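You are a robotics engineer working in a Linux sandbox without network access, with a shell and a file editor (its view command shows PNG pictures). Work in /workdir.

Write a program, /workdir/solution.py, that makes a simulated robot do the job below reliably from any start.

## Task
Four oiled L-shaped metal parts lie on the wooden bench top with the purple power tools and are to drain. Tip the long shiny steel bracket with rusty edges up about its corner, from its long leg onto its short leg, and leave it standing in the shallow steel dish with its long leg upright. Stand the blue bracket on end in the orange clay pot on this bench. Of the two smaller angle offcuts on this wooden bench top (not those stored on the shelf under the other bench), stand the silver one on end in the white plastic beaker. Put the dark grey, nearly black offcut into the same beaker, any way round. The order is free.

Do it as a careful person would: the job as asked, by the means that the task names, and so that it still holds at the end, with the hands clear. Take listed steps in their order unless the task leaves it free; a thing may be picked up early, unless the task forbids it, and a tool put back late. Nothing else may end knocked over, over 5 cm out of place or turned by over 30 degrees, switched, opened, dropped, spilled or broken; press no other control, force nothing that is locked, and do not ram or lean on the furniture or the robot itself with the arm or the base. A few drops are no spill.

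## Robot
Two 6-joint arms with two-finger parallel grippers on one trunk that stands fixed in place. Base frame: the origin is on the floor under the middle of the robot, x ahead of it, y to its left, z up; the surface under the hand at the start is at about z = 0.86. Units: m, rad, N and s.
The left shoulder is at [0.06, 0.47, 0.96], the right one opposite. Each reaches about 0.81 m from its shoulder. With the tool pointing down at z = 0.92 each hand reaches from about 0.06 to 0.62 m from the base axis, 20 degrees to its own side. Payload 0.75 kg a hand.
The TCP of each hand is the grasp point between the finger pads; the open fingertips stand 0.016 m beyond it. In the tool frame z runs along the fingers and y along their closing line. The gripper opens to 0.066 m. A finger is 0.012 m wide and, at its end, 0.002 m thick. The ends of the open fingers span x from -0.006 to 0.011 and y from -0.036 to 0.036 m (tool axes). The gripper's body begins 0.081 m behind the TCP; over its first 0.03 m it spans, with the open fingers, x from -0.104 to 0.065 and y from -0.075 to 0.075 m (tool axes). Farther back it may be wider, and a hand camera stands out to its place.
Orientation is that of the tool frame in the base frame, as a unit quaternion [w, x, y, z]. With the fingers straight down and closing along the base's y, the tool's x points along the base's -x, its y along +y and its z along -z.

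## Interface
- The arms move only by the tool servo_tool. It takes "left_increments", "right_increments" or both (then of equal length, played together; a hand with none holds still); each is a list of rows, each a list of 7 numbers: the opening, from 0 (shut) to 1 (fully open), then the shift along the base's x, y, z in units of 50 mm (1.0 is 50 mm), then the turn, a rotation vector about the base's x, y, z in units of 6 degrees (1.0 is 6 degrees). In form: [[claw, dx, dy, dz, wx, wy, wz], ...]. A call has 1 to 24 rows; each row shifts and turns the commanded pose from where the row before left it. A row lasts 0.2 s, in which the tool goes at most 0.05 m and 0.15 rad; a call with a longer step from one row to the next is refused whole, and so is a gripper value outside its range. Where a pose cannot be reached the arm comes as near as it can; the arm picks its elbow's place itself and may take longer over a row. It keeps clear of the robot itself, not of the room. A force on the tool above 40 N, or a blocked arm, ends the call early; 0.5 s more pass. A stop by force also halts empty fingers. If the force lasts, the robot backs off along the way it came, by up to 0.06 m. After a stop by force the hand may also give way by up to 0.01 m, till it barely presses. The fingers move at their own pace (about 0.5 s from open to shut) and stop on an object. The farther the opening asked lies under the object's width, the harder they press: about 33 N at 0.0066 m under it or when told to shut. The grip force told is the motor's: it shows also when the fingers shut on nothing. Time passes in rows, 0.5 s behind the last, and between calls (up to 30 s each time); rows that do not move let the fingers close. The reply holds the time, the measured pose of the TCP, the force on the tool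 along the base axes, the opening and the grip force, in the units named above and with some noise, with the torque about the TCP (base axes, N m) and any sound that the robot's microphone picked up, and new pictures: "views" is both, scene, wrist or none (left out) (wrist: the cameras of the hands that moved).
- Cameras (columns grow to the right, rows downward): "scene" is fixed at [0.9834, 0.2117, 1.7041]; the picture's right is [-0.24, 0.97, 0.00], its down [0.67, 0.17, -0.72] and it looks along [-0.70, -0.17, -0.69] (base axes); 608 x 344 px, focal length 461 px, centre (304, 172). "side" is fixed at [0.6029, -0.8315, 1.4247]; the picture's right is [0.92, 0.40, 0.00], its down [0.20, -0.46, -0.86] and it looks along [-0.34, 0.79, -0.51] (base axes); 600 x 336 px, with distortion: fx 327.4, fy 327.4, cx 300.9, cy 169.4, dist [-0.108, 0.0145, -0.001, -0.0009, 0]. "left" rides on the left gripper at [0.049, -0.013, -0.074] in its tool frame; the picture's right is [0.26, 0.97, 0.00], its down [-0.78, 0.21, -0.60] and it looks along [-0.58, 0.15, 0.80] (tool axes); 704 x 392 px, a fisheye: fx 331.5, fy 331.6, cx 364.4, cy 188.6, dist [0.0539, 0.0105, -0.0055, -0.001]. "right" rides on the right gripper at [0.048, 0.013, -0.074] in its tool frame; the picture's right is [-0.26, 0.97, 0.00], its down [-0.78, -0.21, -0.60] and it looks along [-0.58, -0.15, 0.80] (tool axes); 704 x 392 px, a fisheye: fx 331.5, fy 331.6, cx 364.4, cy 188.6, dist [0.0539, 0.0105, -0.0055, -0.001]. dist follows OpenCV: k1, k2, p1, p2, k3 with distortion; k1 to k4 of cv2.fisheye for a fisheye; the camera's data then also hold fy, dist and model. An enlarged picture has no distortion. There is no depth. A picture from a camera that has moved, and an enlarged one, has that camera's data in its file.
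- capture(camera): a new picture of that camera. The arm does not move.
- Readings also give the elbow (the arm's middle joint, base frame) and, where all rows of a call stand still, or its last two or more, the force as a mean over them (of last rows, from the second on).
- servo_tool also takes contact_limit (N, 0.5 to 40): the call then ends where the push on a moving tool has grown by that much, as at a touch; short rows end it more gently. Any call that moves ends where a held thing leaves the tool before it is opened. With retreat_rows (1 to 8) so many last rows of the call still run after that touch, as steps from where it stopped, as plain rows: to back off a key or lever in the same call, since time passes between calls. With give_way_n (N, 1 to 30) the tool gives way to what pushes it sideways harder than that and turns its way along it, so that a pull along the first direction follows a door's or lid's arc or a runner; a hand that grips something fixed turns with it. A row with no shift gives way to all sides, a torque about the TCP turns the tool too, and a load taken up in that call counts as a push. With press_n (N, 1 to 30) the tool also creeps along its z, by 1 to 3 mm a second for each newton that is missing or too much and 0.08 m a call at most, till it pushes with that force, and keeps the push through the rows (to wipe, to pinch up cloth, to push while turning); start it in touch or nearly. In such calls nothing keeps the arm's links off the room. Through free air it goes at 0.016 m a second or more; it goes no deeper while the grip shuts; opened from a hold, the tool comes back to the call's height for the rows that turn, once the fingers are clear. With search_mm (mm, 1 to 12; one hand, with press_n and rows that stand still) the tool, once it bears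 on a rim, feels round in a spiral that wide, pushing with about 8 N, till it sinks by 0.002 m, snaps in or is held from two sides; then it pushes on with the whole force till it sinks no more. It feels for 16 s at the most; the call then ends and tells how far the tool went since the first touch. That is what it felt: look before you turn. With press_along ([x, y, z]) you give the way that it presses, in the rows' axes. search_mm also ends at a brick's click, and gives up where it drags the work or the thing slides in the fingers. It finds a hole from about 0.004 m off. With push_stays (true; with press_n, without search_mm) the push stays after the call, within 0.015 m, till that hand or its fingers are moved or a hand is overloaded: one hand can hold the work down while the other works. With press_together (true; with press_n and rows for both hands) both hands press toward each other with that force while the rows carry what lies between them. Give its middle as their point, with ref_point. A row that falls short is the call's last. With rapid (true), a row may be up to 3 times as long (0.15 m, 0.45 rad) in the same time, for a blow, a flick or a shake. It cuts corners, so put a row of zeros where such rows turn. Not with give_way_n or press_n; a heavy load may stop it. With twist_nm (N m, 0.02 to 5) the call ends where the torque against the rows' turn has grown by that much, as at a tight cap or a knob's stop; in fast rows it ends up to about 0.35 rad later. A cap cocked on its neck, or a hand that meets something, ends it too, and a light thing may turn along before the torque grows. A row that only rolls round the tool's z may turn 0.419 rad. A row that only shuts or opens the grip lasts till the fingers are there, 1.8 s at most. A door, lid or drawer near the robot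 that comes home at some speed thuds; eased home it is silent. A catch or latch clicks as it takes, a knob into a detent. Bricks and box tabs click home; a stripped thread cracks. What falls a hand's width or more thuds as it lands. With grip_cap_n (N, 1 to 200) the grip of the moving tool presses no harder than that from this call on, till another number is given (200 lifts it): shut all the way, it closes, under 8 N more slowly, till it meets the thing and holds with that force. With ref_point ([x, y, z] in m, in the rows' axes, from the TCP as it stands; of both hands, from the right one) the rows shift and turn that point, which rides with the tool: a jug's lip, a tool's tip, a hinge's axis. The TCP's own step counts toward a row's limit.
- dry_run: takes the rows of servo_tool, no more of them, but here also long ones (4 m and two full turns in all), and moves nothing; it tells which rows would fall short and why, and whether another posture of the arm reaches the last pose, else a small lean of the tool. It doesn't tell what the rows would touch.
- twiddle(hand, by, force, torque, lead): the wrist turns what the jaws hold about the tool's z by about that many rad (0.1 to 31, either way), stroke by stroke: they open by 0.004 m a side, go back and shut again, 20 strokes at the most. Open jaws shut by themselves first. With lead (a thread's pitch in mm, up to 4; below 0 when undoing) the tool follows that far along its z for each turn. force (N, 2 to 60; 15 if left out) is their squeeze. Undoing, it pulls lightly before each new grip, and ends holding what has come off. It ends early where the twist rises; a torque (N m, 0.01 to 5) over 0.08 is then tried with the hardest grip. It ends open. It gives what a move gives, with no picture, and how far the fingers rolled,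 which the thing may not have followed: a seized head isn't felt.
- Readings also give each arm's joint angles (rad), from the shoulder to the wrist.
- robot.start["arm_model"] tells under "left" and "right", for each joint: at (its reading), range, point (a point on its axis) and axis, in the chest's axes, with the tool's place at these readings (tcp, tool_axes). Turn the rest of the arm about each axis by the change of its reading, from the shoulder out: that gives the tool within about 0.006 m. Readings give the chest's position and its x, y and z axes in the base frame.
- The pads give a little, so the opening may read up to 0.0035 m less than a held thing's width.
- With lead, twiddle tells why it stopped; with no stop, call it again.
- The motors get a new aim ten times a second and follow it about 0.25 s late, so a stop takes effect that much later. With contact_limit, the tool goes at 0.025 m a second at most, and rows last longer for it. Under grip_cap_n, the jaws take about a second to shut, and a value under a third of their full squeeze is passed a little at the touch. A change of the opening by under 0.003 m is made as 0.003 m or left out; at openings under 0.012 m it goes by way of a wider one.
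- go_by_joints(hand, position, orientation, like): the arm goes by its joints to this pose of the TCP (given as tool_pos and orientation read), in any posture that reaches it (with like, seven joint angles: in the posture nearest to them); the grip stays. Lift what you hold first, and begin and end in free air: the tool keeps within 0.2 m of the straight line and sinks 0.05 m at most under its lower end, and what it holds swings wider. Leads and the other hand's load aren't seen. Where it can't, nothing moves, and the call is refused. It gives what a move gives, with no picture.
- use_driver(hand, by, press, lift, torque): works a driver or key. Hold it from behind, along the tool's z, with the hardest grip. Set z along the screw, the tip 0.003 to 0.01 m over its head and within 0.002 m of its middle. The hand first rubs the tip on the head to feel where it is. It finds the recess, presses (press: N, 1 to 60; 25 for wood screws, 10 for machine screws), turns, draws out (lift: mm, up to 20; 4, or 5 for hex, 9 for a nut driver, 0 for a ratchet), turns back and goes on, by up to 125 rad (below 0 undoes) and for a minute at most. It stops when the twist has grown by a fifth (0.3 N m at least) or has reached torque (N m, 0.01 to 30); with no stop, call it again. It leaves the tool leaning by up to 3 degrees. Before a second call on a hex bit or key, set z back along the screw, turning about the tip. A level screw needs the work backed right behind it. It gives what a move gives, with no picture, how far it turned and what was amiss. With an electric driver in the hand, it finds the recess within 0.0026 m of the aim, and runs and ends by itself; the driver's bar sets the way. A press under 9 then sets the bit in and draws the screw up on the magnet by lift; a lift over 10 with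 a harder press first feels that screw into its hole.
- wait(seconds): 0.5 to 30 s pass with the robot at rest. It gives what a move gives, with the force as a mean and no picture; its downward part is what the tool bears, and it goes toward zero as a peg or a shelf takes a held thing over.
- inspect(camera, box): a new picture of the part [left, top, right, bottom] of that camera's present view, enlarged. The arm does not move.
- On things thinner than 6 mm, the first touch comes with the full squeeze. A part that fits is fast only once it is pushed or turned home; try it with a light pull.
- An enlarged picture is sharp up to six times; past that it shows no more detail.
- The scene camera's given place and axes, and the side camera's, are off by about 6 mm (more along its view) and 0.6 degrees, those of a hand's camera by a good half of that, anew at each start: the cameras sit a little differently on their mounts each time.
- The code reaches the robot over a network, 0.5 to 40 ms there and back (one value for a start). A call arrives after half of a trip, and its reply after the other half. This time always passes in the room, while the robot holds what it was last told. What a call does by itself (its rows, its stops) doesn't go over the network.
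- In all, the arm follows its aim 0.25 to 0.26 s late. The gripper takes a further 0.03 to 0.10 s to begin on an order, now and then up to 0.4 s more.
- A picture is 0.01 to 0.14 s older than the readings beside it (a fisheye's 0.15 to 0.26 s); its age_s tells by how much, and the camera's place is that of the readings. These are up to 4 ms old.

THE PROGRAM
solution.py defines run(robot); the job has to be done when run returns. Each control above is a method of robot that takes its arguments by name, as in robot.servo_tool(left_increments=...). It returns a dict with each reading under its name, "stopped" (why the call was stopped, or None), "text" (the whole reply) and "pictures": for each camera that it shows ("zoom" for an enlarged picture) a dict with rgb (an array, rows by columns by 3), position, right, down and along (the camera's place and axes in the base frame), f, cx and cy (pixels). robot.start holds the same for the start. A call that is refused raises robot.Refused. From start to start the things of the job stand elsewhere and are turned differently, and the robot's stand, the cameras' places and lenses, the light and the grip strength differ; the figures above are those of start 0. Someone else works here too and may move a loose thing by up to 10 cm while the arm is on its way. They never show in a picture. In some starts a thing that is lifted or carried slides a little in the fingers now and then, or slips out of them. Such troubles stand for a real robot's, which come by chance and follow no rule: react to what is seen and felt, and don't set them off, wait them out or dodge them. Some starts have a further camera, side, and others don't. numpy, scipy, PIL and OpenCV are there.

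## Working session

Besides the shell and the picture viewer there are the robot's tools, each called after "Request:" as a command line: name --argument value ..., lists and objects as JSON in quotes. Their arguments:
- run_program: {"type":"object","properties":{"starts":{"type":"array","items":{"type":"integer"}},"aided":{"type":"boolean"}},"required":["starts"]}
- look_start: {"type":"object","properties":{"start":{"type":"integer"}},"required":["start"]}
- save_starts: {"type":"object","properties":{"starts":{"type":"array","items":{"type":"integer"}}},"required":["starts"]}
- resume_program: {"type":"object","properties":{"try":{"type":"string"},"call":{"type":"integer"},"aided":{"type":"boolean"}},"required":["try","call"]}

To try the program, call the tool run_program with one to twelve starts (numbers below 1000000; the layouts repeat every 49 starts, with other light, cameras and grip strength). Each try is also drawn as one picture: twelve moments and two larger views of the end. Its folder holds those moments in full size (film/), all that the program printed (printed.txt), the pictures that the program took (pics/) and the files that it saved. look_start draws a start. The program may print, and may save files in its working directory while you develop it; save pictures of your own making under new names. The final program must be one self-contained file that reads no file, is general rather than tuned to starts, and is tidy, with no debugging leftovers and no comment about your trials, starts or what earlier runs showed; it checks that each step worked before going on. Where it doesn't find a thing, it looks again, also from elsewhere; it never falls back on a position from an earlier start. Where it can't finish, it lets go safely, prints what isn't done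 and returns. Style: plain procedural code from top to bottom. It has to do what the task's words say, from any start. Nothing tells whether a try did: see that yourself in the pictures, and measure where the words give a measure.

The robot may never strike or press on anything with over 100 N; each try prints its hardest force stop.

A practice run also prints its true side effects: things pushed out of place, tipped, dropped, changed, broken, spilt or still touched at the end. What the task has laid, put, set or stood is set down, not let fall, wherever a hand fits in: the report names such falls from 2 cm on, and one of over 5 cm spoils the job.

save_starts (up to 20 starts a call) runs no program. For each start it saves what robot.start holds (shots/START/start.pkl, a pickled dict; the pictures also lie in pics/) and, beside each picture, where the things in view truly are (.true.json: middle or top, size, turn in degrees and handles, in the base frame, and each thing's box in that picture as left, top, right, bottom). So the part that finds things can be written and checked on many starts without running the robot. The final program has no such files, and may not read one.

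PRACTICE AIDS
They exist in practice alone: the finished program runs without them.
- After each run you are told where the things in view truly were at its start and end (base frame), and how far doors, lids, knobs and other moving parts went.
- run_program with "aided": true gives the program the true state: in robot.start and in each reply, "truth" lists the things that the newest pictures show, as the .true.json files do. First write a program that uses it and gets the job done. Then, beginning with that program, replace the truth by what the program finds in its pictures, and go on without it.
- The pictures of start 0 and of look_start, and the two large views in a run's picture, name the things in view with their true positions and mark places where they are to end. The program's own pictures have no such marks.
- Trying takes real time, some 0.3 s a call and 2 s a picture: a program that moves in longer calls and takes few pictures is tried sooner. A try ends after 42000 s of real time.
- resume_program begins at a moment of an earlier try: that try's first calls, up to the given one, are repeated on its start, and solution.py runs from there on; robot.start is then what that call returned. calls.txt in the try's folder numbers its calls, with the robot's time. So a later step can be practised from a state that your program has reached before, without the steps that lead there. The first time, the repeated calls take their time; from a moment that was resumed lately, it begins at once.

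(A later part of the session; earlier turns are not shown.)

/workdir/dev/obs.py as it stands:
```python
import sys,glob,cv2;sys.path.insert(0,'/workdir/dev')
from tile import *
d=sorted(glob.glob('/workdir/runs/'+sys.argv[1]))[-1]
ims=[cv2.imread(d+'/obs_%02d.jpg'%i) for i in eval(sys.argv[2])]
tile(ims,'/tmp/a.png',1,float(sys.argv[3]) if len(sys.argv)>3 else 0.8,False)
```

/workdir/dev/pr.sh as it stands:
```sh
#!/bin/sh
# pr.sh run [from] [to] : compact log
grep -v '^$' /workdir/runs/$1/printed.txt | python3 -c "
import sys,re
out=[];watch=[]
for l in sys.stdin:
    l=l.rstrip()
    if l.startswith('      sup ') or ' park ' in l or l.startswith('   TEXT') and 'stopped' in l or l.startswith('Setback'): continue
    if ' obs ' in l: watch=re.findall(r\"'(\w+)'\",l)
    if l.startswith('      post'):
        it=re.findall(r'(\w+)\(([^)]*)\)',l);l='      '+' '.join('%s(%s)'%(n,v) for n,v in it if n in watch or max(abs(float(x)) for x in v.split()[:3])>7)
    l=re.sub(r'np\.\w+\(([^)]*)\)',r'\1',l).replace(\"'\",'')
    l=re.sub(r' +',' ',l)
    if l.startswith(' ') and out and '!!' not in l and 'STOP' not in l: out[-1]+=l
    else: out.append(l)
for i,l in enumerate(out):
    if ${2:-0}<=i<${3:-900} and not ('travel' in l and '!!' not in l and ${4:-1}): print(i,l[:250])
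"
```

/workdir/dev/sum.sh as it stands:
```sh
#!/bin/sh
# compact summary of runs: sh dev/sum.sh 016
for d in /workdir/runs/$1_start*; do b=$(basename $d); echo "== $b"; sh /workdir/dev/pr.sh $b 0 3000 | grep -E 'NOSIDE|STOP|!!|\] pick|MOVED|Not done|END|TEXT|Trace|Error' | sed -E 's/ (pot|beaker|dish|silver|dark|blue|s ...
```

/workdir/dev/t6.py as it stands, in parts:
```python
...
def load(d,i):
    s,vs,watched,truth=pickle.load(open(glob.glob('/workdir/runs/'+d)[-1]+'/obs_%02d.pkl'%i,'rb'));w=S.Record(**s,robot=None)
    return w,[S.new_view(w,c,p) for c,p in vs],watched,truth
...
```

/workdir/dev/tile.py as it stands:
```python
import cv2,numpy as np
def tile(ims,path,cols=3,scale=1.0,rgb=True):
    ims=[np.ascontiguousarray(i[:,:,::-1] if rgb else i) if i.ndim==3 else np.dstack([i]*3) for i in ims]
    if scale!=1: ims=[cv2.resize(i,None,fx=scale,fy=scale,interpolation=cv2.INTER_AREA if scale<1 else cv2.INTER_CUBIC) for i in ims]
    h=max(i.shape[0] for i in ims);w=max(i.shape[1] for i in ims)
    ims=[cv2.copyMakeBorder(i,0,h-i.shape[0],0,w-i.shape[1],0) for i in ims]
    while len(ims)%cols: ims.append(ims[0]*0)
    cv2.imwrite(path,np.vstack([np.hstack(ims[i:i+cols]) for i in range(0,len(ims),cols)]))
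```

Request:
run_program --starts '[186,187,188,189,190,191,192,193,194,195,196,197]' --aided true

```text
start 186: the program ran to its end; ended at 606 s after 496 calls; force stops 0; side effects: none; picture: runs/025_start186/film.png
truly, at the start (base frame, m): gate bracket middle [0.529, -0.149, 0.885], turned -68.0 degrees; steel parts dish middle [0.512, -0.383, 0.876], turned 125.0 degrees; powder coated bracket middle [0.569, 0.13, 0.882], turned -46.0 degrees; clay pot middle [0.593, 0.335, 0.906], turned -118.0 degrees; angle offcut middle [0.374, 0.115, 0.875], turned 76.0 degrees; plastic beaker middle [0.434, 0.336, 0.93], turned 155.0 degrees; angle offcut middle [0.479, 0.061, 0.875], turned 87.0 degrees; driver drill chuck middle [0.665, -0.035, 1.036], turned to 0.0 degrees (shut 0.0, open 360.0)
truly, at the end (base frame, m): gate bracket middle [0.512, -0.381, 0.944], turned -97.0 degrees; steel parts dish middle [0.512, -0.383, 0.876], turned 125.0 degrees; powder coated bracket middle [0.592, 0.336, 0.931], turned -45.0 degrees; clay pot middle [0.593, 0.335, 0.906], turned -119.0 degrees; angle offcut middle [0.444, 0.405, 0.944], turned 50.0 degrees; plastic beaker middle [0.461, 0.389, 0.93], turned 155.0 degrees; angle offcut middle [0.475, 0.404, 0.944], turned 50.0 degrees
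truly, parts that move: driver drill chuck turns from 0 (shut) to 360 (open) degrees: 0 at the start, 0 to 0 on the way, 0 at the end; heat gun trigger slides from 0 (shut) to 7 (open) mm: -0 at the start, -0 to -0 on the way, -0 at the end; driver drill trigger slides from 0 (shut) to 7 (open) mm: -0 at the start, -0 to -0 on the way, -0 at the end; bits drawer slides from 0 (shut) to 350 (open) mm: 0 at the start, 0 to 0 on the way, 0 at the end; right batten screw slides from 0 (shut) to 20 (open) mm: 20 at the start, 20 to 20 on the way, 20 at the end; pack H release button slides from 0 (shut) to 3 (open) mm: -0 at the start, -0 to -0 on the way, -0 at the end; left batten screw slides from 0 (shut) to 20 (open) mm: 0 at the start, 0 to 0 on the way, 0 at the end; middle batten screw slides from 0 (shut) to 20 (open) mm: 0 at the start, 0 to 0 on the way, 0 at the end

start 187: the program ran to its end; ended at 507 s after 470 calls; force stops 0; side effects: none; picture: runs/025_start187/film.png
truly, at the start (base frame, m): gate bracket middle [0.368, -0.197, 0.885], turned 164.0 degrees; steel parts dish middle [0.513, -0.376, 0.876], turned 175.0 degrees; powder coated bracket middle [0.516, 0.03, 0.882], turned 130.0 degrees; clay pot middle [0.544, 0.284, 0.906], turned -57.0 degrees; angle offcut middle [0.341, -0.061, 0.875], turned -112.0 degrees; plastic beaker middle [0.382, 0.257, 0.93], turned -91.0 degrees; angle offcut middle [0.429, 0.032, 0.875], turned -87.0 degrees; driver drill chuck middle [0.615, -0.086, 1.036], turned to 0.0 degrees (shut 0.0, open 360.0); sponge middle [0.615, 0.48, 0.878]
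truly, at the end (base frame, m): gate bracket middle [0.512, -0.376, 0.944], turned 136.0 degrees; steel parts dish middle [0.513, -0.376, 0.876], turned 175.0 degrees; powder coated bracket middle [0.547, 0.276, 0.929], turned 104.0 degrees; clay pot middle [0.545, 0.284, 0.906], turned -57.0 degrees; angle offcut middle [0.401, 0.266, 0.944], turned 178.0 degrees; plastic beaker middle [0.382, 0.257, 0.93], turned -91.0 degrees; angle offcut middle [0.385, 0.236, 0.944], turned 178.0 degrees
truly, parts that move: driver drill chuck turns from 0 (shut) to 360 (open) degrees: 0 at the start, 0 to 0 on the way, 0 at the end; heat gun trigger slides from 0 (shut) to 7 (open) mm: -0 at the start, -0 to -0 on the way, -0 at the end; middle batten screw slides from 0 (shut) to 20 (open) mm: 0 at the start, 0 to 0 on the way, 0 at the end; driver drill trigger slides from 0 (shut) to 7 (open) mm: -0 at the start, -0 to -0 on the way, -0 at the end; pack H release button slides from 0 (shut) to 3 (open) mm: -0 at the start, -0 to -0 on the way, -0 at the end; bits drawer slides from 0 (shut) to 350 (open) mm: 0 at the start, 0 to 0 on the way, 0 at the end; pack G release button slides from 0 (shut) to 3 (open) mm: -0 at the start, -0 to -0 on the way, -0 at the end; right batten screw slides from 0 (shut) to 20 (open) mm: 20 at the start, 20 to 20 on the way, 20 at the end

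start 188: the program ran to its end; ended at 547 s after 407 calls; force stops 0; side effects: none; picture: runs/025_start188/film.png
truly, at the start (base frame, m): gate bracket middle [0.552, -0.092, 0.885], turned -162.0 degrees; steel parts dish middle [0.636, -0.371, 0.876], turned -29.0 degrees; powder coated bracket middle [0.619, 0.053, 0.882], turned 99.0 degrees; clay pot middle [0.64, 0.203, 0.906], turned -140.0 degrees; angle offcut middle [0.446, 0.153, 0.875], turned 99.0 degrees; plastic beaker middle [0.495, 0.354, 0.93], turned -89.0 degrees; angle offcut middle [0.535, 0.05, 0.875], turned -90.0 degrees
truly, at the end (base frame, m): gate bracket middle [0.635, -0.373, 0.944], turned 135.0 degrees; steel parts dish middle [0.636, -0.371, 0.876], turned -29.0 degrees; powder coated bracket middle [0.649, 0.203, 0.928], turned 179.0 degrees; clay pot middle [0.64, 0.203, 0.906], turned -140.0 degrees; angle offcut middle [0.51, 0.338, 0.944], turned 32.0 degrees; plastic beaker middle [0.495, 0.354, 0.93], turned -89.0 degrees; angle offcut middle [0.513, 0.363, 0.944], turned -148.0 degrees
truly, parts that move: driver drill chuck turns from 0 (shut) to 360 (open) degrees: 0 at the start, 0 to 0 on the way, 0 at the end; heat gun trigger slides from 0 (shut) to 7 (open) mm: -0 at the start, -0 to -0 on the way, -0 at the end; pack H release button slides from 0 (shut) to 3 (open) mm: -0 at the start, -0 to -0 on the way, -0 at the end; bits drawer slides from 0 (shut) to 350 (open) mm: 0 at the start, 0 to 0 on the way, 0 at the end; middle batten screw slides from 0 (shut) to 20 (open) mm: 0 at the start, 0 to 0 on the way, 0 at the end; right batten screw slides from 0 (shut) to 20 (open) mm: 20 at the start, 20 to 20 on the way, 20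 at the end; pack G release button slides from 0 (shut) to 3 (open) mm: -0 at the start, -0 to -0 on the way, -0 at the end; driver drill trigger slides from 0 (shut) to 7 (open) mm: -0 at the start, -0 to -0 on the way, -0 at the end

start 189: the program ran to its end; ended at 506 s after 466 calls; force stops 0; side effects: none; picture: runs/025_start189/film.png
truly, at the start (base frame, m): gate bracket middle [0.457, -0.215, 0.885], turned 56.0 degrees; steel parts dish middle [0.51, -0.393, 0.876], turned -84.0 degrees; powder coated bracket middle [0.583, 0.062, 0.882], turned 59.0 degrees; clay pot middle [0.56, 0.329, 0.906], turned -171.0 degrees; angle offcut middle [0.381, 0.088, 0.875], turned -110.0 degrees; plastic beaker middle [0.41, 0.313, 0.93], turned 100.0 degrees; angle offcut middle [0.542, 0.191, 0.875], turned 10.0 degrees
truly, at the end (base frame, m): gate bracket middle [0.511, -0.393, 0.944], turned 29.0 degrees; steel parts dish middle [0.51, -0.393, 0.876], turned -84.0 degrees; powder coated bracket middle [0.56, 0.326, 0.93], turned 89.0 degrees; clay pot middle [0.56, 0.329, 0.906], turned -173.0 degrees; angle offcut middle [0.396, 0.327, 0.944], turned -62.0 degrees; plastic beaker middle [0.41, 0.313, 0.93], turned 100.0 degrees; angle offcut middle [0.411, 0.291, 0.944], turned 118.0 degrees
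truly, parts that move: driver drill chuck turns from 0 (shut) to 360 (open) degrees: 0 at the start, 0 to 0 on the way, 0 at the end; left batten screw slides from 0 (shut) to 20 (open) mm: 0 at the start, 0 to 0 on the way, 0 at the end; middle batten screw slides from 0 (shut) to 20 (open) mm: 0 at the start, 0 to 0 on the way, 0 at the end; heat gun trigger slides from 0 (shut) to 7 (open) mm: -0 at the start, -0 to -0 on the way, -0 at the end; pack H release button slides from 0 (shut) to 3 (open) mm: -0 at the start, -0 to -0 on the way, -0 at the end; bits drawer slides from 0 (shut) to 350 (open) mm: 0 at the start, 0 to 0 on the way, 0 at the end; right batten screw slides from 0 (shut) to 20 (open) mm: 20 at the start, 20 to 20 on the way, 20 at the end; driver drill trigger slides from 0 (shut) to 7 (open) mm: -0 at the start, -0 to -0 on the way, -0 at the end

start 190: the program ran to its end; ended at 399 s after 349 calls; force stops 0; side effects: none; picture: runs/025_start190/film.png
truly, at the start (base frame, m): gate bracket middle [0.415, -0.121, 0.885], turned -33.0 degrees; steel parts dish middle [0.475, -0.327, 0.876], turned 164.0 degrees; powder coated bracket middle [0.575, 0.126, 0.882], turned 87.0 degrees; clay pot middle [0.586, 0.342, 0.906], turned 13.0 degrees; angle offcut middle [0.374, 0.119, 0.875], turned -99.0 degrees; plastic beaker middle [0.404, 0.375, 0.93], turned 102.0 degrees; angle offcut middle [0.454, 0.072, 0.875], turned 72.0 degrees
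truly, at the end (base frame, m): gate bracket middle [0.476, -0.326, 0.944], turned -58.0 degrees; steel parts dish middle [0.475, -0.327, 0.876], turned 164.0 degrees; powder coated bracket middle [0.592, 0.334, 0.929], turned 122.0 degrees; clay pot middle [0.588, 0.341, 0.906], turned 14.0 degrees; angle offcut middle [0.39, 0.357, 0.944], turned -170.0 degrees; plastic beaker middle [0.404, 0.375, 0.93], turned 102.0 degrees; angle offcut middle [0.42, 0.387, 0.944], turned 10.0 degrees
truly, parts that move: driver drill chuck turns from 0 (shut) to 360 (open) degrees: 0 at the start, 0 to 0 on the way, 0 at the end; heat gun trigger slides from 0 (shut) to 7 (open) mm: -0 at the start, -0 to -0 on the way, -0 at the end; driver drill trigger slides from 0 (shut) to 7 (open) mm: -0 at the start, -0 to -0 on the way, -0 at the end; bits drawer slides from 0 (shut) to 350 (open) mm: 0 at the start, 0 to 0 on the way, 0 at the end; right batten screw slides from 0 (shut) to 20 (open) mm: 20 at the start, 20 to 20 on the way, 20 at the end; pack H release button slides from 0 (shut) to 3 (open) mm: -0 at the start, -0 to -0 on the way, -0 at the end; driver drill direction slider slides from 0 (shut) to 6 (open) mm: 0 at the start, 0 to 0 on the way, 0 at the end; left batten screw slides from 0 (shut) to 20 (open) mm: 0 at the start, 0 to 0 on the way, 0 at the end

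start 191: the program ran to its end; ended at 590 s after 524 calls; force stops 0; side effects: none; picture: runs/025_start191/film.png
truly, at the start (base frame, m): gate bracket middle [0.419, -0.231, 0.885], turned 145.0 degrees; steel parts dish middle [0.537, -0.382, 0.876], turned -10.0 degrees; powder coated bracket middle [0.526, 0.045, 0.882], turned -103.0 degrees; clay pot middle [0.54, 0.242, 0.906], turned 83.0 degrees; angle offcut middle [0.379, 0.024, 0.875], turned -98.0 degrees; plastic beaker middle [0.403, 0.211, 0.93], turned 172.0 degrees; angle offcut middle [0.435, 0.05, 0.875], turned -90.0 degrees; heat gun trigger middle [0.65, -0.29, 0.992], slid to -0.0 (shut 0.0, open 0.007); driver drill chuck middle [0.615, -0.085, 1.036], turned to 0.0 degrees (shut 0.0, open 360.0); heat gun middle [0.655, -0.291, 0.99], turned -10.0 degrees; left batten screw middle [0.615, 0.14, 0.904], slid to 0.0 (shut 0.0, open 0.02)
truly, at the end (base frame, m): gate bracket middle [0.537, -0.384, 0.944], turned 130.0 degrees; steel parts dish middle [0.537, -0.382, 0.876], turned -10.0 degrees; powder coated bracket middle [0.54, 0.242, 0.941], turned 100.0 degrees; clay pot middle [0.54, 0.242, 0.906], turned 83.0 degrees; angle offcut middle [0.405, 0.182, 0.944], turned -133.0 degrees; plastic beaker middle [0.404, 0.211, 0.93], turned 172.0 degrees; angle offcut middle [0.421, 0.22, 0.944], turned -133.0 degrees; sponge middle [0.615, 0.48, 0.878]; glue gun trigger middle [0.68, -0.65, 0.992], slid to -0.0 (shut 0.0, open 0.007)
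truly, parts that move: heat gun trigger slides from 0 (shut) to 7 (open) mm: -0 at the start, -0 to -0 on the way, -0 at the end; driver drill chuck turns from 0 (shut) to 360 (open) degrees: 0 at the start, 0 to 0 on the way, 0 at the end; left batten screw slides from 0 (shut) to 20 (open) mm: 0 at the start, 0 to 0 on the way, 0 at the end; middle batten screw slides from 0 (shut) to 20 (open) mm: 0 at the start, 0 to 0 on the way, 0 at the end; driver drill trigger slides from 0 (shut) to 7 (open) mm: -0 at the start, -0 to -0 on the way, -0 at the end; bits drawer slides from 0 (shut) to 350 (open) mm: 0 at the start, 0 to 0 on the way, 0 at the end; pack H release button slides from 0 (shut) to 3 (open) mm: -0 at the start, -0 to -0 on the way, -0 at the end; pack G release button slides from 0 (shut) to 3 (open) mm: -0 at the start, -0 to -0 on the way, -0 at the end

start 192: the program ran to its end; ended at 598 s after 482 calls; force stops 0; side effects: none; picture: runs/025_start192/film.png
truly, at the start (base frame, m): gate bracket middle [0.488, -0.128, 0.885], turned 35.0 degrees; steel parts dish middle [0.503, -0.346, 0.876], turned -31.0 degrees; powder coated bracket middle [0.56, 0.17, 0.882], turned -68.0 degrees; clay pot middle [0.593, 0.311, 0.906], turned 102.0 degrees; angle offcut middle [0.399, 0.132, 0.875], turned -89.0 degrees; plastic beaker middle [0.429, 0.283, 0.93], turned -90.0 degrees; angle offcut middle [0.485, 0.1, 0.875], turned -90.0 degrees
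truly, at the end (base frame, m): gate bracket middle [0.504, -0.347, 0.944], turned 12.0 degrees; steel parts dish middle [0.503, -0.346, 0.876], turned -31.0 degrees; powder coated bracket middle [0.601, 0.312, 0.928], turned -178.0 degrees; clay pot middle [0.593, 0.311, 0.906], turned 102.0 degrees; angle offcut middle [0.444, 0.292, 0.944], turned 112.0 degrees; plastic beaker middle [0.429, 0.283, 0.93], turned -90.0 degrees; angle offcut middle [0.43, 0.258, 0.944], turned -68.0 degrees
truly, parts that move: driver drill chuck turns from 0 (shut) to 360 (open) degrees: 0 at the start, 0 to 0 on the way, 0 at the end; heat gun trigger slides from 0 (shut) to 7 (open) mm: -0 at the start, -0 to -0 on the way, -0 at the end; driver drill trigger slides from 0 (shut) to 7 (open) mm: -0 at the start, -0 to -0 on the way, -0 at the end; driver drill direction slider slides from 0 (shut) to 6 (open) mm: 0 at the start, 0 to 0 on the way, 0 at the end; bits drawer slides from 0 (shut) to 350 (open) mm: 0 at the start, 0 to 0 on the way, 0 at the end; right batten screw slides from 0 (shut) to 20 (open) mm: 20 at the start, 20 to 20 on the way, 20 at the end; pack H release button slides from 0 (shut) to 3 (open) mm: -0 at the start, -0 to -0 on the way, -0 at the end; left batten screw slides from 0 (shut) to 20 (open) mm: 0 at the start, 0 to 0 on the way, 0 at the end

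start 193: the program ran to its end; ended at 383 s after 350 calls; force stops 0; side effects: none; picture: runs/025_start193/film.png
truly, at the start (base frame, m): gate bracket middle [0.486, -0.193, 0.885], turned -172.0 degrees; steel parts dish middle [0.45, -0.323, 0.876], turned 132.0 degrees; powder coated bracket middle [0.514, 0.082, 0.882], turned -126.0 degrees; clay pot middle [0.541, 0.247, 0.906], turned 87.0 degrees; angle offcut middle [0.355, 0.058, 0.875], turned -89.0 degrees; plastic beaker middle [0.399, 0.324, 0.93], turned 15.0 degrees; angle offcut middle [0.428, -0.037, 0.875], turned -87.0 degrees; sponge middle [0.615, 0.48, 0.878]; heat gun trigger middle [0.65, -0.29, 0.992], slid to -0.0 (shut 0.0, open 0.007); heat gun middle [0.655, -0.291, 0.99], turned -10.0 degrees
truly, at the end (base frame, m): gate bracket middle [0.452, -0.322, 0.944], turned -177.0 degrees; steel parts dish middle [0.45, -0.323, 0.876], turned 132.0 degrees; powder coated bracket middle [0.548, 0.253, 0.928], turned -138.0 degrees; clay pot middle [0.541, 0.247, 0.906], turned 87.0 degrees; angle offcut middle [0.415, 0.306, 0.944], turned -148.0 degrees; plastic beaker middle [0.4, 0.324, 0.93], turned 15.0 degrees; angle offcut middle [0.415, 0.336, 0.944], turned -148.0 degrees
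truly, parts that move: heat gun trigger slides from 0 (shut) to 7 (open) mm: -0 at the start, -0 to -0 on the way, -0 at the end; driver drill chuck turns from 0 (shut) to 360 (open) degrees: 0 at the start, 0 to 0 on the way, 0 at the end; driver drill trigger slides from 0 (shut) to 7 (open) mm: -0 at the start, -0 to -0 on the way, -0 at the end; middle batten screw slides from 0 (shut) to 20 (open) mm: 0 at the start, 0 to 0 on the way, 0 at the end; driver drill direction slider slides from 0 (shut) to 6 (open) mm: 0 at the start, 0 to 0 on the way, 0 at the end; pack H release button slides from 0 (shut) to 3 (open) mm: -0 at the start, -0 to -0 on the way, -0 at the end; bits drawer slides from 0 (shut) to 350 (open) mm: 0 at the start, 0 to 0 on the way, 0 at the end; right batten screw slides from 0 (shut) to 20 (open) mm: 20 at the start, 20 to 20 on the way, 20 at the end

start 194: the program ran to its end; ended at 468 s after 426 calls; force stops 0; side effects: none; picture: runs/025_start194/film.png
truly, at the start (base frame, m): gate bracket middle [0.501, -0.127, 0.885], turned 1.0 degrees; steel parts dish middle [0.56, -0.328, 0.876], turned -107.0 degrees; powder coated bracket middle [0.557, 0.127, 0.882], turned -110.0 degrees; clay pot middle [0.593, 0.369, 0.906], turned -95.0 degrees; angle offcut middle [0.399, -0.004, 0.875], turned -86.0 degrees; plastic beaker middle [0.41, 0.334, 0.93], turned -52.0 degrees; angle offcut middle [0.473, 0.159, 0.875], turned 102.0 degrees
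truly, at the end (base frame, m): gate bracket middle [0.558, -0.329, 0.944], turned -35.0 degrees; steel parts dish middle [0.56, -0.328, 0.876], turned -107.0 degrees; powder coated bracket middle [0.593, 0.369, 0.931], turned 54.0 degrees; clay pot middle [0.593, 0.369, 0.906], turned -95.0 degrees; angle offcut middle [0.427, 0.343, 0.944], turned 67.0 degrees; plastic beaker middle [0.41, 0.334, 0.93], turned -52.0 degrees; angle offcut middle [0.412, 0.313, 0.944], turned 67.0 degrees
truly, parts that move: driver drill chuck turns from 0 (shut) to 360 (open) degrees: 0 at the start, 0 to 0 on the way, 0 at the end; heat gun trigger slides from 0 (shut) to 7 (open) mm: -0 at the start, -0 to -0 on the way, -0 at the end; pack H release button slides from 0 (shut) to 3 (open) mm: -0 at the start, -0 to -0 on the way, -0 at the end; driver drill trigger slides from 0 (shut) to 7 (open) mm: -0 at the start, -0 to -0 on the way, -0 at the end; bits drawer slides from 0 (shut) to 350 (open) mm: 0 at the start, 0 to 0 on the way, 0 at the end; right batten screw slides from 0 (shut) to 20 (open) mm: 20 at the start, 20 to 20 on the way, 20 at the end; driver drill direction slider slides from 0 (shut) to 6 (open) mm: 0 at the start, 0 to 0 on the way, 0 at the end; left batten screw slides from 0 (shut) to 20 (open) mm: 0 at the start, 0 to 0 on the way, 0 at the end

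start 195: the program ran to its end; ended at 733 s after 627 calls; force stops 0; side effects: none; picture: runs/025_start195/film.png
truly, at the start (base frame, m): gate bracket middle [0.313, -0.179, 0.885], turned 168.0 degrees; steel parts dish middle [0.328, -0.364, 0.876], turned 73.0 degrees; powder coated bracket middle [0.472, 0.03, 0.882], turned -153.0 degrees; clay pot middle [0.492, 0.271, 0.906], turned 43.0 degrees; angle offcut middle [0.315, -0.024, 0.875], turned -105.0 degrees; plastic beaker middle [0.332, 0.21, 0.93], turned 169.0 degrees; angle offcut middle [0.385, 0.0, 0.875], turned -90.0 degrees; driver drill chuck middle [0.565, -0.136, 1.036], turned to 0.0 degrees (shut 0.0, open 360.0); sponge middle [0.565, 0.43, 0.878]; spare trimmer guard middle [0.558, 0.62, 0.873], turned -90.0 degrees; driver drill trigger middle [0.66, -0.17, 0.994], slid to -0.0 (shut 0.0, open 0.007); heat gun trigger middle [0.6, -0.34, 0.992], slid to -0.0 (shut 0.0, open 0.007)
truly, at the end (base frame, m): gate bracket middle [0.33, -0.362, 0.944], turned 157.0 degrees; steel parts dish middle [0.328, -0.364, 0.876], turned 73.0 degrees; powder coated bracket middle [0.492, 0.271, 0.941], turned -23.0 degrees; clay pot middle [0.492, 0.271, 0.906], turned 43.0 degrees; angle offcut middle [0.355, 0.21, 0.944], turned 151.0 degrees; plastic beaker middle [0.333, 0.21, 0.93], turned 169.0 degrees; angle offcut middle [0.332, 0.187, 0.944], turned 151.0 degrees; heat gun trigger middle [0.6, -0.34, 0.992], slid to -0.0 (shut 0.0, open 0.007); spare trimmer guard middle [0.558, 0.62, 0.873], turned -90.0 degrees; glue gun trigger middle [0.63, -0.7, 0.992], slid to -0.0 (shut 0.0, open 0.007); heat gun middle [0.605, -0.341, 0.99], turned -10.0 degrees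; glue gun switch middle [0.67, -0.702, 1.077], turned to -25.0 degrees (shut -25.0, open 25.0); sponge middle [0.565, 0.43, 0.878]; glue gun middle [0.66, -0.698, 0.987], turned 5.0 degrees; spliced cable piece middle [0.6, -0.53, 0.864], turned -87.0 degrees
truly, parts that move: driver drill chuck turns from 0 (shut) to 360 (open) degrees: 0 at the start, 0 to 0 on the way, 0 at the end; driver drill trigger slides from 0 (shut) to 7 (open) mm: -0 at the start, -0 to -0 on the way, -0 at the end; heat gun trigger slides from 0 (shut) to 7 (open) mm: -0 at the start, -0 to -0 on the way, -0 at the end; bits drawer slides from 0 (shut) to 350 (open) mm: 0 at the start, 0 to 0 on the way, 0 at the end; middle batten screw slides from 0 (shut) to 20 (open) mm: 0 at the start, 0 to 0 on the way, 0 at the end; right batten screw slides from 0 (shut) to 20 (open) mm: 20 at the start, 20 to 20 on the way, 20 at the end; left batten screw slides from 0 (shut) to 20 (open) mm: 0 at the start, 0 to 0 on the way, 0 at the end; pack H release button slides from 0 (shut) to 3 (open) mm: -0 at the start, -0 to -0 on the way, -0 at the end

start 196: the program ran to its end; ended at 529 s after 450 calls; force stops 0; side effects: none; picture: runs/025_start196/film.png
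truly, at the start (base frame, m): gate bracket middle [0.346, -0.38, 0.885], turned 78.0 degrees; steel parts dish middle [0.459, -0.357, 0.876], turned -86.0 degrees; powder coated bracket middle [0.464, -0.126, 0.882], turned -109.0 degrees; clay pot middle [0.488, 0.111, 0.906], turned 108.0 degrees; angle offcut middle [0.268, -0.074, 0.875], turned -91.0 degrees; plastic beaker middle [0.338, 0.101, 0.93], turned 102.0 degrees; angle offcut middle [0.384, -0.136, 0.875], turned -99.0 degrees; driver drill chuck middle [0.565, -0.236, 1.036], turned to 0.0 degrees (shut 0.0, open 360.0); spare trimmer guard middle [0.558, 0.52, 0.873], turned -90.0 degrees; right batten screw middle [0.565, -0.15, 0.884], slid to 0.02 (shut 0.0, open 0.02); middle batten screw middle [0.565, -0.08, 0.904], slid to 0.0 (shut 0.0, open 0.02); driver drill trigger middle [0.66, -0.27, 0.994], slid to -0.0 (shut 0.0, open 0.007); sponge middle [0.565, 0.33, 0.878]; driver drill middle [0.662, -0.271, 0.987], turned -20.0 degrees; heat gun trigger middle [0.6, -0.44, 0.992], slid to -0.0 (shut 0.0, open 0.007); left batten screw middle [0.565, -0.01, 0.904], slid to 0.0 (shut 0.0, open 0.02)
truly, at the end (base frame, m): gate bracket middle [0.46, -0.356, 0.944], turned 72.0 degrees; steel parts dish middle [0.459, -0.357, 0.876], turned -86.0 degrees; powder coated bracket middle [0.487, 0.111, 0.937], turned -97.0 degrees; clay pot middle [0.488, 0.111, 0.906], turned 107.0 degrees; angle offcut middle [0.315, 0.102, 0.944], turned 5.0 degrees; plastic beaker middle [0.338, 0.101, 0.93], turned 102.0 degrees; angle offcut middle [0.361, 0.095, 0.944], turned -175.0 degrees; heat gun trigger middle [0.6, -0.44, 0.992], slid to -0.0 (shut 0.0, open 0.007); heat gun middle [0.605,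 -0.441, 0.99], turned -10.0 degrees; spare trimmer guard middle [0.558, 0.52, 0.873], turned -90.0 degrees; pack H release button middle [0.582, -0.437, 0.881], slid to -0.0 (shut 0.0, open 0.003); driver drill chuck middle [0.565, -0.236, 1.036], turned to 0.0 degrees (shut 0.0, open 360.0)
truly, parts that move: driver drill chuck turns from 0 (shut) to 360 (open) degrees: 0 at the start, 0 to 0 on the way, 0 at the end; right batten screw slides from 0 (shut) to 20 (open) mm: 20 at the start, 20 to 20 on the way, 20 at the end; middle batten screw slides from 0 (shut) to 20 (open) mm: 0 at the start, 0 to 0 on the way, 0 at the end; driver drill trigger slides from 0 (shut) to 7 (open) mm: -0 at the start, -0 to -0 on the way, -0 at the end; heat gun trigger slides from 0 (shut) to 7 (open) mm: -0 at the start, -0 to -0 on the way, -0 at the end; left batten screw slides from 0 (shut) to 20 (open) mm: 0 at the start, 0 to 0 on the way, 0 at the end; bits drawer slides from 0 (shut) to 350 (open) mm: 0 at the start, 0 to 0 on the way, 0 at the end; pack G release button slides from 0 (shut) to 3 (open) mm: -0 at the start, -0 to -0 on the way, -0 at the end

start 197: the program ran to its end; ended at 760 s after 542 calls; force stops 0; side effects: none; picture: runs/025_start197/film.png
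truly, at the start (base frame, m): gate bracket middle [0.409, -0.169, 0.885], turned -166.0 degrees; steel parts dish middle [0.509, -0.421, 0.876], turned -67.0 degrees; powder coated bracket middle [0.565, -0.046, 0.882], turned 75.0 degrees; clay pot middle [0.584, 0.1, 0.906], turned 20.0 degrees; angle offcut middle [0.404, -0.018, 0.875], turned 91.0 degrees; plastic beaker middle [0.425, 0.294, 0.93], turned 125.0 degrees; angle offcut middle [0.485, 0.0, 0.875], turned -90.0 degrees; driver drill chuck middle [0.665, -0.135, 1.036], turned to 0.0 degrees (shut 0.0, open 360.0)
truly, at the end (base frame, m): gate bracket middle [0.511, -0.422, 0.944], turned 130.0 degrees; steel parts dish middle [0.509, -0.421, 0.876], turned -67.0 degrees; powder coated bracket middle [0.585, 0.099, 0.939], turned 125.0 degrees; clay pot middle [0.584, 0.1, 0.906], turned 20.0 degrees; angle offcut middle [0.442, 0.307, 0.944], turned -30.0 degrees; plastic beaker middle [0.425, 0.294, 0.93], turned 125.0 degrees; angle offcut middle [0.413, 0.275, 0.944], turned 150.0 degrees
truly, parts that move: driver drill chuck turns from 0 (shut) to 360 (open) degrees: 0 at the start, 0 to 0 on the way, 0 at the end; middle batten screw slides from 0 (shut) to 20 (open) mm: 0 at the start, 0 to 0 on the way, 0 at the end; heat gun trigger slides from 0 (shut) to 7 (open) mm: -0 at the start, -0 to -0 on the way, -0 at the end; pack H release button slides from 0 (shut) to 3 (open) mm: -0 at the start, -0 to -0 on the way, -0 at the end; driver drill trigger slides from 0 (shut) to 7 (open) mm: -0 at the start, -0 to -0 on the way, -0 at the end; driver drill direction slider slides from 0 (shut) to 6 (open) mm: 0 at the start, 0 to 0 on the way, 0 at the end; pack G release button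 slides from 0 (shut) to 3 (open) mm: -0 at the start, -0 to -0 on the way, -0 at the end; left batten screw slides from 0 (shut) to 20 (open) mm: 0 at the start, 0 to 0 on the way, 0 at the end
```

```bash
cd /workdir; cp dev/sol.py dev/sol_025.py; sh dev/sum.sh 025 | grep -vE '^[0-9]+:' | cut -c1-120
```

```text
== 025_start186
14 [24 t38] obs 4 [beaker] MOVED [beaker] 1.55/0.99
15  !! travel: the beaker isnt where it was
16  !! pick: the beaker isnt where it was
46  STOPPED call 109 stopped in row 7 (left hand): the held thing left the tool; 
78  STOPPED call 196 stopped in row 7 (left hand): the held thing left the tool; 
150  STOPPED call 418 stopped in row 14 (right hand): the held thing left the tool; 
151  !! tip_up: stopped in row 14 (right hand): the held thing left the tool; 
195 END calls 496 t 605.7 real 1099
== 025_start187
163 END calls 470 t 507.4 real 935
== 025_start188
0 NOSIDE
130  STOPPED call 315 stopped in row 8 (left hand): the held thing left the tool; 
131  !! tip_up: stopped in row 8 (left hand): the held thing left the tool; 
176 END calls 407 t 547.1 real 977
== 025_start189
44  STOPPED call 109 stopped in row 7 (left hand): the held thing left the tool; 
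128  STOPPED call 367 stopped in row 6 (left hand): the held thing left the tool; 
129  !! tip_up: stopped in row 6 (left hand): the held thing left the tool; 
174 END calls 466 t 506.3 real 956
== 025_start190
130 END calls 349 t 398.9 real 744
== 025_start191
84  STOPPED call 275 stopped in row 7 (right hand): the held thing left the tool; 
178 END calls 524 t 589.7 real 1065
== 025_start192
0 NOSIDE
103  STOPPED call 249 stopped in row 3 (left hand): the held thing left the tool; 
104  !! travel: stopped in row 3 (left hand): the held thing left the tool; 
105  !! lay_down: stopped in row 3 (left hand): the held thing left the tool; 
169  STOPPED call 412 stopped in row 11 (left hand): the held thing left the tool; 
170  !! travel: stopped in row 11 (left hand): the held thing left the tool; 
171  !! stand_in_cup: stopped in row 11 (left hand): the held thing left the tool; 
211 END calls 482 t 598.1 real 1080
== 025_start193
130 END calls 350 t 383.5 real 721
== 025_start194
34 [81 t122] obs 10 [steel] MOVED [steel] 2.10/0.71 corner [ 542 -175 0]
35  !! pick: the steel bracket isnt where it was
151 END calls 426 t 467.8 real 886
== 025_start195
63  STOPPED call 150 stopped in row 6 (left hand): the held thing left the tool; 
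64  !! travel: stopped in row 6 (left hand): the held thing left the tool; 
65  !! lay_down: stopped in row 6 (left hand): the held thing left the tool; 
100  STOPPED call 230 stopped in row 11 (right hand): the held thing left the tool; 
101  !! travel: stopped in row 11 (right hand): the held thing left the tool; 
102  !! lay_down: stopped in row 11 (right hand): the held thing left the tool; 
115  STOPPED call 264 stopped in row 5 (left hand): the held thing left the tool; 
125 [296 t381] obs 35 [dark] MOVED [dark] 1.28/0.80
126  !! pick: the dark offcut isnt where it was
135  STOPPED call 311 stopped in row 6 (left hand): the held thing left the tool; 
149  STOPPED call 353 stopped in row 6 (left hand): the held thing left the tool; 
202  STOPPED call 528 stopped in row 7 (left hand): the held thing left the tool; 
244 END calls 627 t 732.9 real 1331
== 025_start196
149 END calls 450 t 528.5 real 1000
== 025_start197
0 NOSIDE
35 [66 t114] obs 10 [steel] MOVED [steel] 0.97/0.90 corner [ 352 -258 0]
36  !! pick: the steel bracket isnt where it was
65 [131 t215] obs 20 [steel] MOVED [blue] 0.95/0.65 corner [ 391 -249 0] grip [134 0 4] up 1
81 [171 t270] obs 25 [dark] MOVED [blue] 0.58/0.88
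125  STOPPED call 294 stopped in row 3 (right hand): the held thing left the tool; 
126  !! travel: stopped in row 3 (right hand): the held thing left the tool; 
127  !! lay_down: stopped in row 3 (right hand): the held thing left the tool; 
157  STOPPED call 365 stopped in row 8 (left hand): the held thing left the tool; 
158  !! tip_up: stopped in row 8 (left hand): the held thing left the tool; 
187  STOPPED call 434 stopped in row 8 (left hand): the held thing left the tool; 
188  !! tip_up: stopped in row 8 (left hand): the held thing left the tool; 
202  STOPPED call 464 stopped in row 7 (left hand): the held thing left the tool; 
203  !! tip_up: stopped in row 7 (left hand): the held thing left the tool; 
248 END calls 542 t 759.7 real 1314
```

```bash
cd /workdir/dev; cat > q49.py <<'E'
# slip-outs: what was held, width, force, how far since the grip
import sys,glob,os,re,pickle,numpy as np
rows=[];grips={}
for run in sorted(sum([glob.glob('/workdir/runs/%s_start*'%r) for r in sys.argv[1].split(',')],[])):
    if not os.path.exists(run+'/log.pkl'): continue
    L={l[0]:l for l in pickle.load(open(run+'/log.pkl','rb'))};ctx='';n=0;out=[];F=[]
    for l in open(run+'/printed.txt'):
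        m=re.match(r'\[(\d+) t\d+\] pick (\w+) (\w+) (\w+)',l)
        if m: ctx=m[2]+' '+m[3];h=m[4];a=int(m[1]);n+=1
        m=re.match(r'\s+STOPPED call (\d+) .*left the tool',l)
        if m:
            c=int(m[1]);shut=[k for k in range(a+1,c) if 'grip_cap_n' in L[k][2]];g=L[shut[-1]][3];r=L[c][3]
            d=np.array(r[h+'_tool_pos'])-g[h+'_tool_pos'];out.append('%s w%.1f F%.0f dz%.0f dxy%.0f dt%.0f'%(ctx,g[h+'_width']*1e3,g[h+'_finger_force'],d[2]*1e3,np.hypot(*d[:2])*1e3,r['t']-g['t']))
    F=[max(l[3]['left_finger_force'],l[3]['right_finger_force']) for l in L.values() if 'left_finger_force' in l[3]]
    if out: print(os.path.basename(run),'Fmax %.0f'%max(F),'picks',n,' | '.join(out))
    else: rows.append(round(max(F)))
print(len(rows),'without; Fmax',sorted(rows))
E
python q49.py 017,019,021,022,023,024,025
```

```text
017_start111 Fmax 34 picks 20 stand dark w2.5 F33 dz50 dxy1 dt2 | stand dark w2.5 F33 dz85 dxy22 dt4 | shift silver w2.1 F32 dz51 dxy1 dt2 | shift silver w2.1 F33 dz45 dxy1 dt2 | tip blue w39.6 F32 dz57 dxy51 dt4 | tip blue w39.8 F7 dz47 dxy20 dt3 | tip blue w39.8 F10 dz46 dxy18 dt3
017_start112 Fmax 34 picks 11 stand silver w2.2 F33 dz54 dxy1 dt2 | stand silver w2.2 F33 dz54 dxy1 dt2 | tip steel w40.0 F10 dz78 dxy27 dt3 | tip blue w39.8 F9 dz49 dxy18 dt2
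017_start115 Fmax 30 picks 8 shift dark w2.4 F30 dz53 dxy12 dt5
017_start116 Fmax 27 picks 7 stand silver w2.2 F26 dz54 dxy2 dt6
017_start118 Fmax 32 picks 19 tip steel w39.9 F11 dz119 dxy78 dt10 | tip blue w39.9 F9 dz48 dxy21 dt3
019_start139 Fmax 34 picks 10 tip blue w39.8 F9 dz45 dxy18 dt2
019_start140 Fmax 32 picks 8 tip steel w39.8 F11 dz101 dxy48 dt7 | stand silver w2.1 F31 dz51 dxy0 dt2
019_start141 Fmax 28 picks 6 stand dark w2.7 F27 dz54 dxy2 dt3
019_start142 Fmax 30 picks 9 tip blue w39.9 F6 dz47 dxy20 dt3 | stand silver w2.1 F29 dz55 dxy1 dt2
019_start146 Fmax 34 picks 7 shift blue w4.3 F34 dz98 dxy62 dt4
021_start147 Fmax 34 picks 7 shift blue w4.6 F33 dz65 dxy57 dt14
021_start148 Fmax 34 picks 12 stand silver w2.2 F33 dz194 dxy92 dt7 | shift steel w39.6 F33 dz51 dxy4 dt2 | shift steel w39.6 F33 dz15 dxy47 dt10
021_start155 Fmax 30 picks 7 tip steel w40.2 F12 dz69 dxy26 dt3
021_start156 Fmax 34 picks 8 tip steel w40.2 F10 dz40 dxy8 dt2
021_start158 Fmax 34 picks 9 tip blue w40.0 F9 dz49 dxy16 dt2
022_start160 Fmax 29 picks 7 shift silver w2.0 F28 dz54 dxy1 dt2
022_start166 Fmax 34 picks 6 tip blue w39.4 F32 dz89 dxy66 dt22
022_start168 Fmax 27 picks 7 tip steel w40.0 F10 dz68 dxy25 dt3
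023_start166 Fmax 34 picks 10 tip steel w40.0 F10 dz50 dxy11 dt2
023_start173 Fmax 34 picks 9 tip blue w40.0 F9 dz45 dxy19 dt3
023_start177 Fmax 34 picks 8 shift steel w39.4 F33 dz54 dxy1 dt2
024_start184 Fmax 34 picks 10 stand silver w2.1 F33 dz53 dxy2 dt2 | shift dark w2.4 F33 dz45 dxy3 dt2
025_start186 Fmax 32 picks 10 stand silver w2.0 F31 dz53 dxy0 dt2 | shift blue w39.5 F31 dz56 dxy3 dt3 | tip steel w40.0 F12 dz111 dxy101 dt8
025_start188 Fmax 32 picks 8 tip blue w39.9 F10 dz46 dxy18 dt3
025_start189 Fmax 34 picks 8 stand dark w2.5 F33 dz56 dxy2 dt2 | tip blue w39.9 F9 dz91 dxy87 dt8
025_start191 Fmax 34 picks 8 shift silver w2.2 F34 dz48 dxy0 dt2
025_start192 Fmax 26 picks 10 shift dark w2.5 F25 dz49 dxy15 dt4 | stand dark w2.5 F25 dz137 dxy69 dt9
025_start195 Fmax 34 picks 13 shift blue w4.4 F33 dz104 dxy48 dt6 | shift dark w2.6 F33 dz59 dxy57 dt6 | stand dark w2.6 F33 dz44 dxy3 dt2 | stand dark w2.6 F33 dz50 dxy4 dt2 | shift blue w4.4 F34 dz39 dxy2 dt2 | stand dark w2.6 F33 dz52 dxy4 dt2
025_start197 Fmax 32 picks 13 shift blue w39.4 F31 dz65 dxy90 dt6 | tip blue w40.0 F9 dz48 dxy18 dt3 | tip blue w39.7 F9 dz47 dxy18 dt3 | tip blue w40.0 F9 dz49 dxy16 dt2
50 without; Fmax [24, 25, 25, 27, 27, 28, 28, 28, 28, 28, 28, 28, 28, 29, 29, 30, 30, 30, 30, 31, 31, 32, 32, 32, 32, 33, 33, 33, 34, 34, 34, 34, 34, 34, 34, 34, 34, 34, 34, 34, 34, 34, 34, 34, 34, 34, 34, 34, 34, 34]
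```

```bash
cd /workdir; sh dev/pr.sh 025_start197 30 130 | grep -E 'obs|pick|!!' | cut -c1-170 | head -40; python dev/obs.py 025_start197 '[20,25]' 0.8
```

```text
30 [61 t86] obs 9 [beaker, silver] cpu 0.4 0.90/0.99 0.34/0.65 beaker(4 3 1) silver(4 3 -2 t91/90) up 1
32 [61 t86] pick shift steel right c2.3
35 [66 t114] obs 10 [steel] MOVED [steel] cpu 5.1 0.97/0.90 steel(1 3 -0 y-1) corner [ 352 -258 0]
36  !! pick: the steel bracket isnt where it was
39 [67 t121] pick shift steel right c2.0
41 [71 t142] obs 11 [steel] cpu 0.6 0.92/0.91 steel(1 3 -0 y-1) corner [ 352 -258 0]
43 [74 t144] obs 12 [steel] cpu 0.6 0.65/0.89 steel(0 3 -0 y-1) corner [ 352 -258 0]
46 [85 t156] obs 13 [steel] cpu 0.5 0.75/0.94 steel(-0 4 -0 y-0 t2/1) corner [ 349 -262 55] grip [63 1 4]
49 [88 t158] obs 14 [steel] cpu 0.6 0.46/0.81 steel(-1 4 -1 y-0 t0/2) corner [ 394 -251 66] grip [64 1 4]
53 [105 t176] obs 15 [steel] cpu 0.5 0.47/0.90 steel(0 2 -0 y0) corner [ 396 -249 0]
55 [105 t176] pick tip steel right c0.8
57 [109 t186] obs 16 [steel] cpu 1.7 0.67/0.61 steel(-0 2 -0 y0) corner [ 396 -249 0]
59 [112 t189] obs 17 [steel] cpu 1.7 0.69/0.51 steel(0 3 -0 y0) corner [ 396 -249 0]
63 [125 t205] obs 18 [steel] cpu 0.5 0.49/0.62 steel(-2 1 -3 t32/32) corner [ 391 -249 1] grip [134 0 3] up 58
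64 [128 t210] obs 19 [steel] cpu 0.5 0.91/0.58 steel(1 4 -2 t66/66) corner [ 391 -250 0] grip [134 0 4] up 24
65 [131 t215] obs 20 [steel] MOVED [blue] cpu 3.2 0.95/0.65 steel(1 4 -0 t91/91) blue(6 6 0 y-1) corner [ 391 -249 0] grip [134 0 4] up 1
66 [135 t221] obs 21 [steel] cpu 0.5 0.96/0.65 steel(1 3 0 t90/90) corner [ 386 -249 20] grip [134 0 3] up 0
69 [138 t225] obs 22 [steel, dish] cpu 0.4 0.95/0.64 0.46/0.94 dish(3 3 -1) steel(2 3 0 t90/90) corner [ 529 -438 51] grip [133 0 4] up 0
71 [141 t226] obs 23 [steel, dish] cpu 0.4 0.92/0.65 0.45/0.92 dish(2 3 -1) steel(1 3 -1 t90/90) corner [ 531 -438 43] grip [133 0 3] up 0
77 [161 t248] obs 24 [dish, steel] cpu 0.5 0.62/0.90 0.96/0.79 dish(2 2 -1) steel(2 3 0 t90/90) corner [ 530 -438 4] up 0
79 [161 t248] pick shift dark right c4.2
81 [171 t270] obs 25 [dark] MOVED [blue] cpu 3.0 0.58/0.88 dark(3 2 -0 y0) blue(2 3 0 y-0)
83 [174 t274] obs 26 [dark] cpu 0.4 0.52/0.84 dark(3 2 -0 y0)
85 [180 t281] obs 27 [dark] cpu 0.4 0.39/0.96 dark(2 2 -1 y-0 t1/1)
88 [186 t285] obs 28 [dark] cpu 0.5 0.43/0.98 dark(2 2 -1 y-0 t1/1)
92 [205 t304] obs 29 [dark] cpu 0.4 0.53/0.99 dark(3 2 -0 y0)
94 [205 t304] pick stand dark left c2.7
97 [219 t322] obs 30 [dark] cpu 0.5 0.81/0.93 dark(3 2 -0 y0)
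99 [222 t324] obs 31 [dark] cpu 0.5 0.84/0.90 dark(3 2 -0 y0)
101 [229 t332] obs 32 [dark] cpu 0.4 0.44/0.96 dark(3 2 -1 y-0)
104 [239 t343] obs 33 [dark, beaker, silver] cpu 0.5 0.22/0.61 0.50/0.96 0.15/0.93 beaker(4 2 1) dark(3 4 1 t89/90) silver(3 4 -2 t90/90) up 1 up 1
106 [242 t345] obs 34 [dark, beaker] cpu 0.4 0.22/0.70 0.51/0.95 beaker(5 2 1) dark(2 3 1 t90/91) up 1
112 [263 t371] obs 35 [beaker, dark, silver] cpu 0.4 0.90/0.97 0.39/0.52 0.27/0.83 beaker(4 2 1) dark(2 3 -0 t91/90) silver(3 3 -2 t90/90) up 1 up 1
114 [263 t371] pick shift blue right c6.9
117 [274 t400] obs 36 [blue] cpu 0.4 0.36/0.77 blue(2 3 1 y-0) corner [580 7 -1]
119 [277 t402] obs 37 [blue] cpu 0.4 0.41/0.73 blue(2 2 1 y-1) corner [580 7 -1]
122 [291 t417] obs 38 [blue] cpu 0.4 0.41/0.76 blue(3 2 1 y-0 t1/1) corner [577 5 47] grip [37 0 4]
126  !! travel: stopped in row 3 (right hand): the held thing left the tool; the commanded pose is now the measured one
127  !! lay_down: stopped in row 3 (right hand): the held thing left the tool; the commanded pose is now the measured one
```

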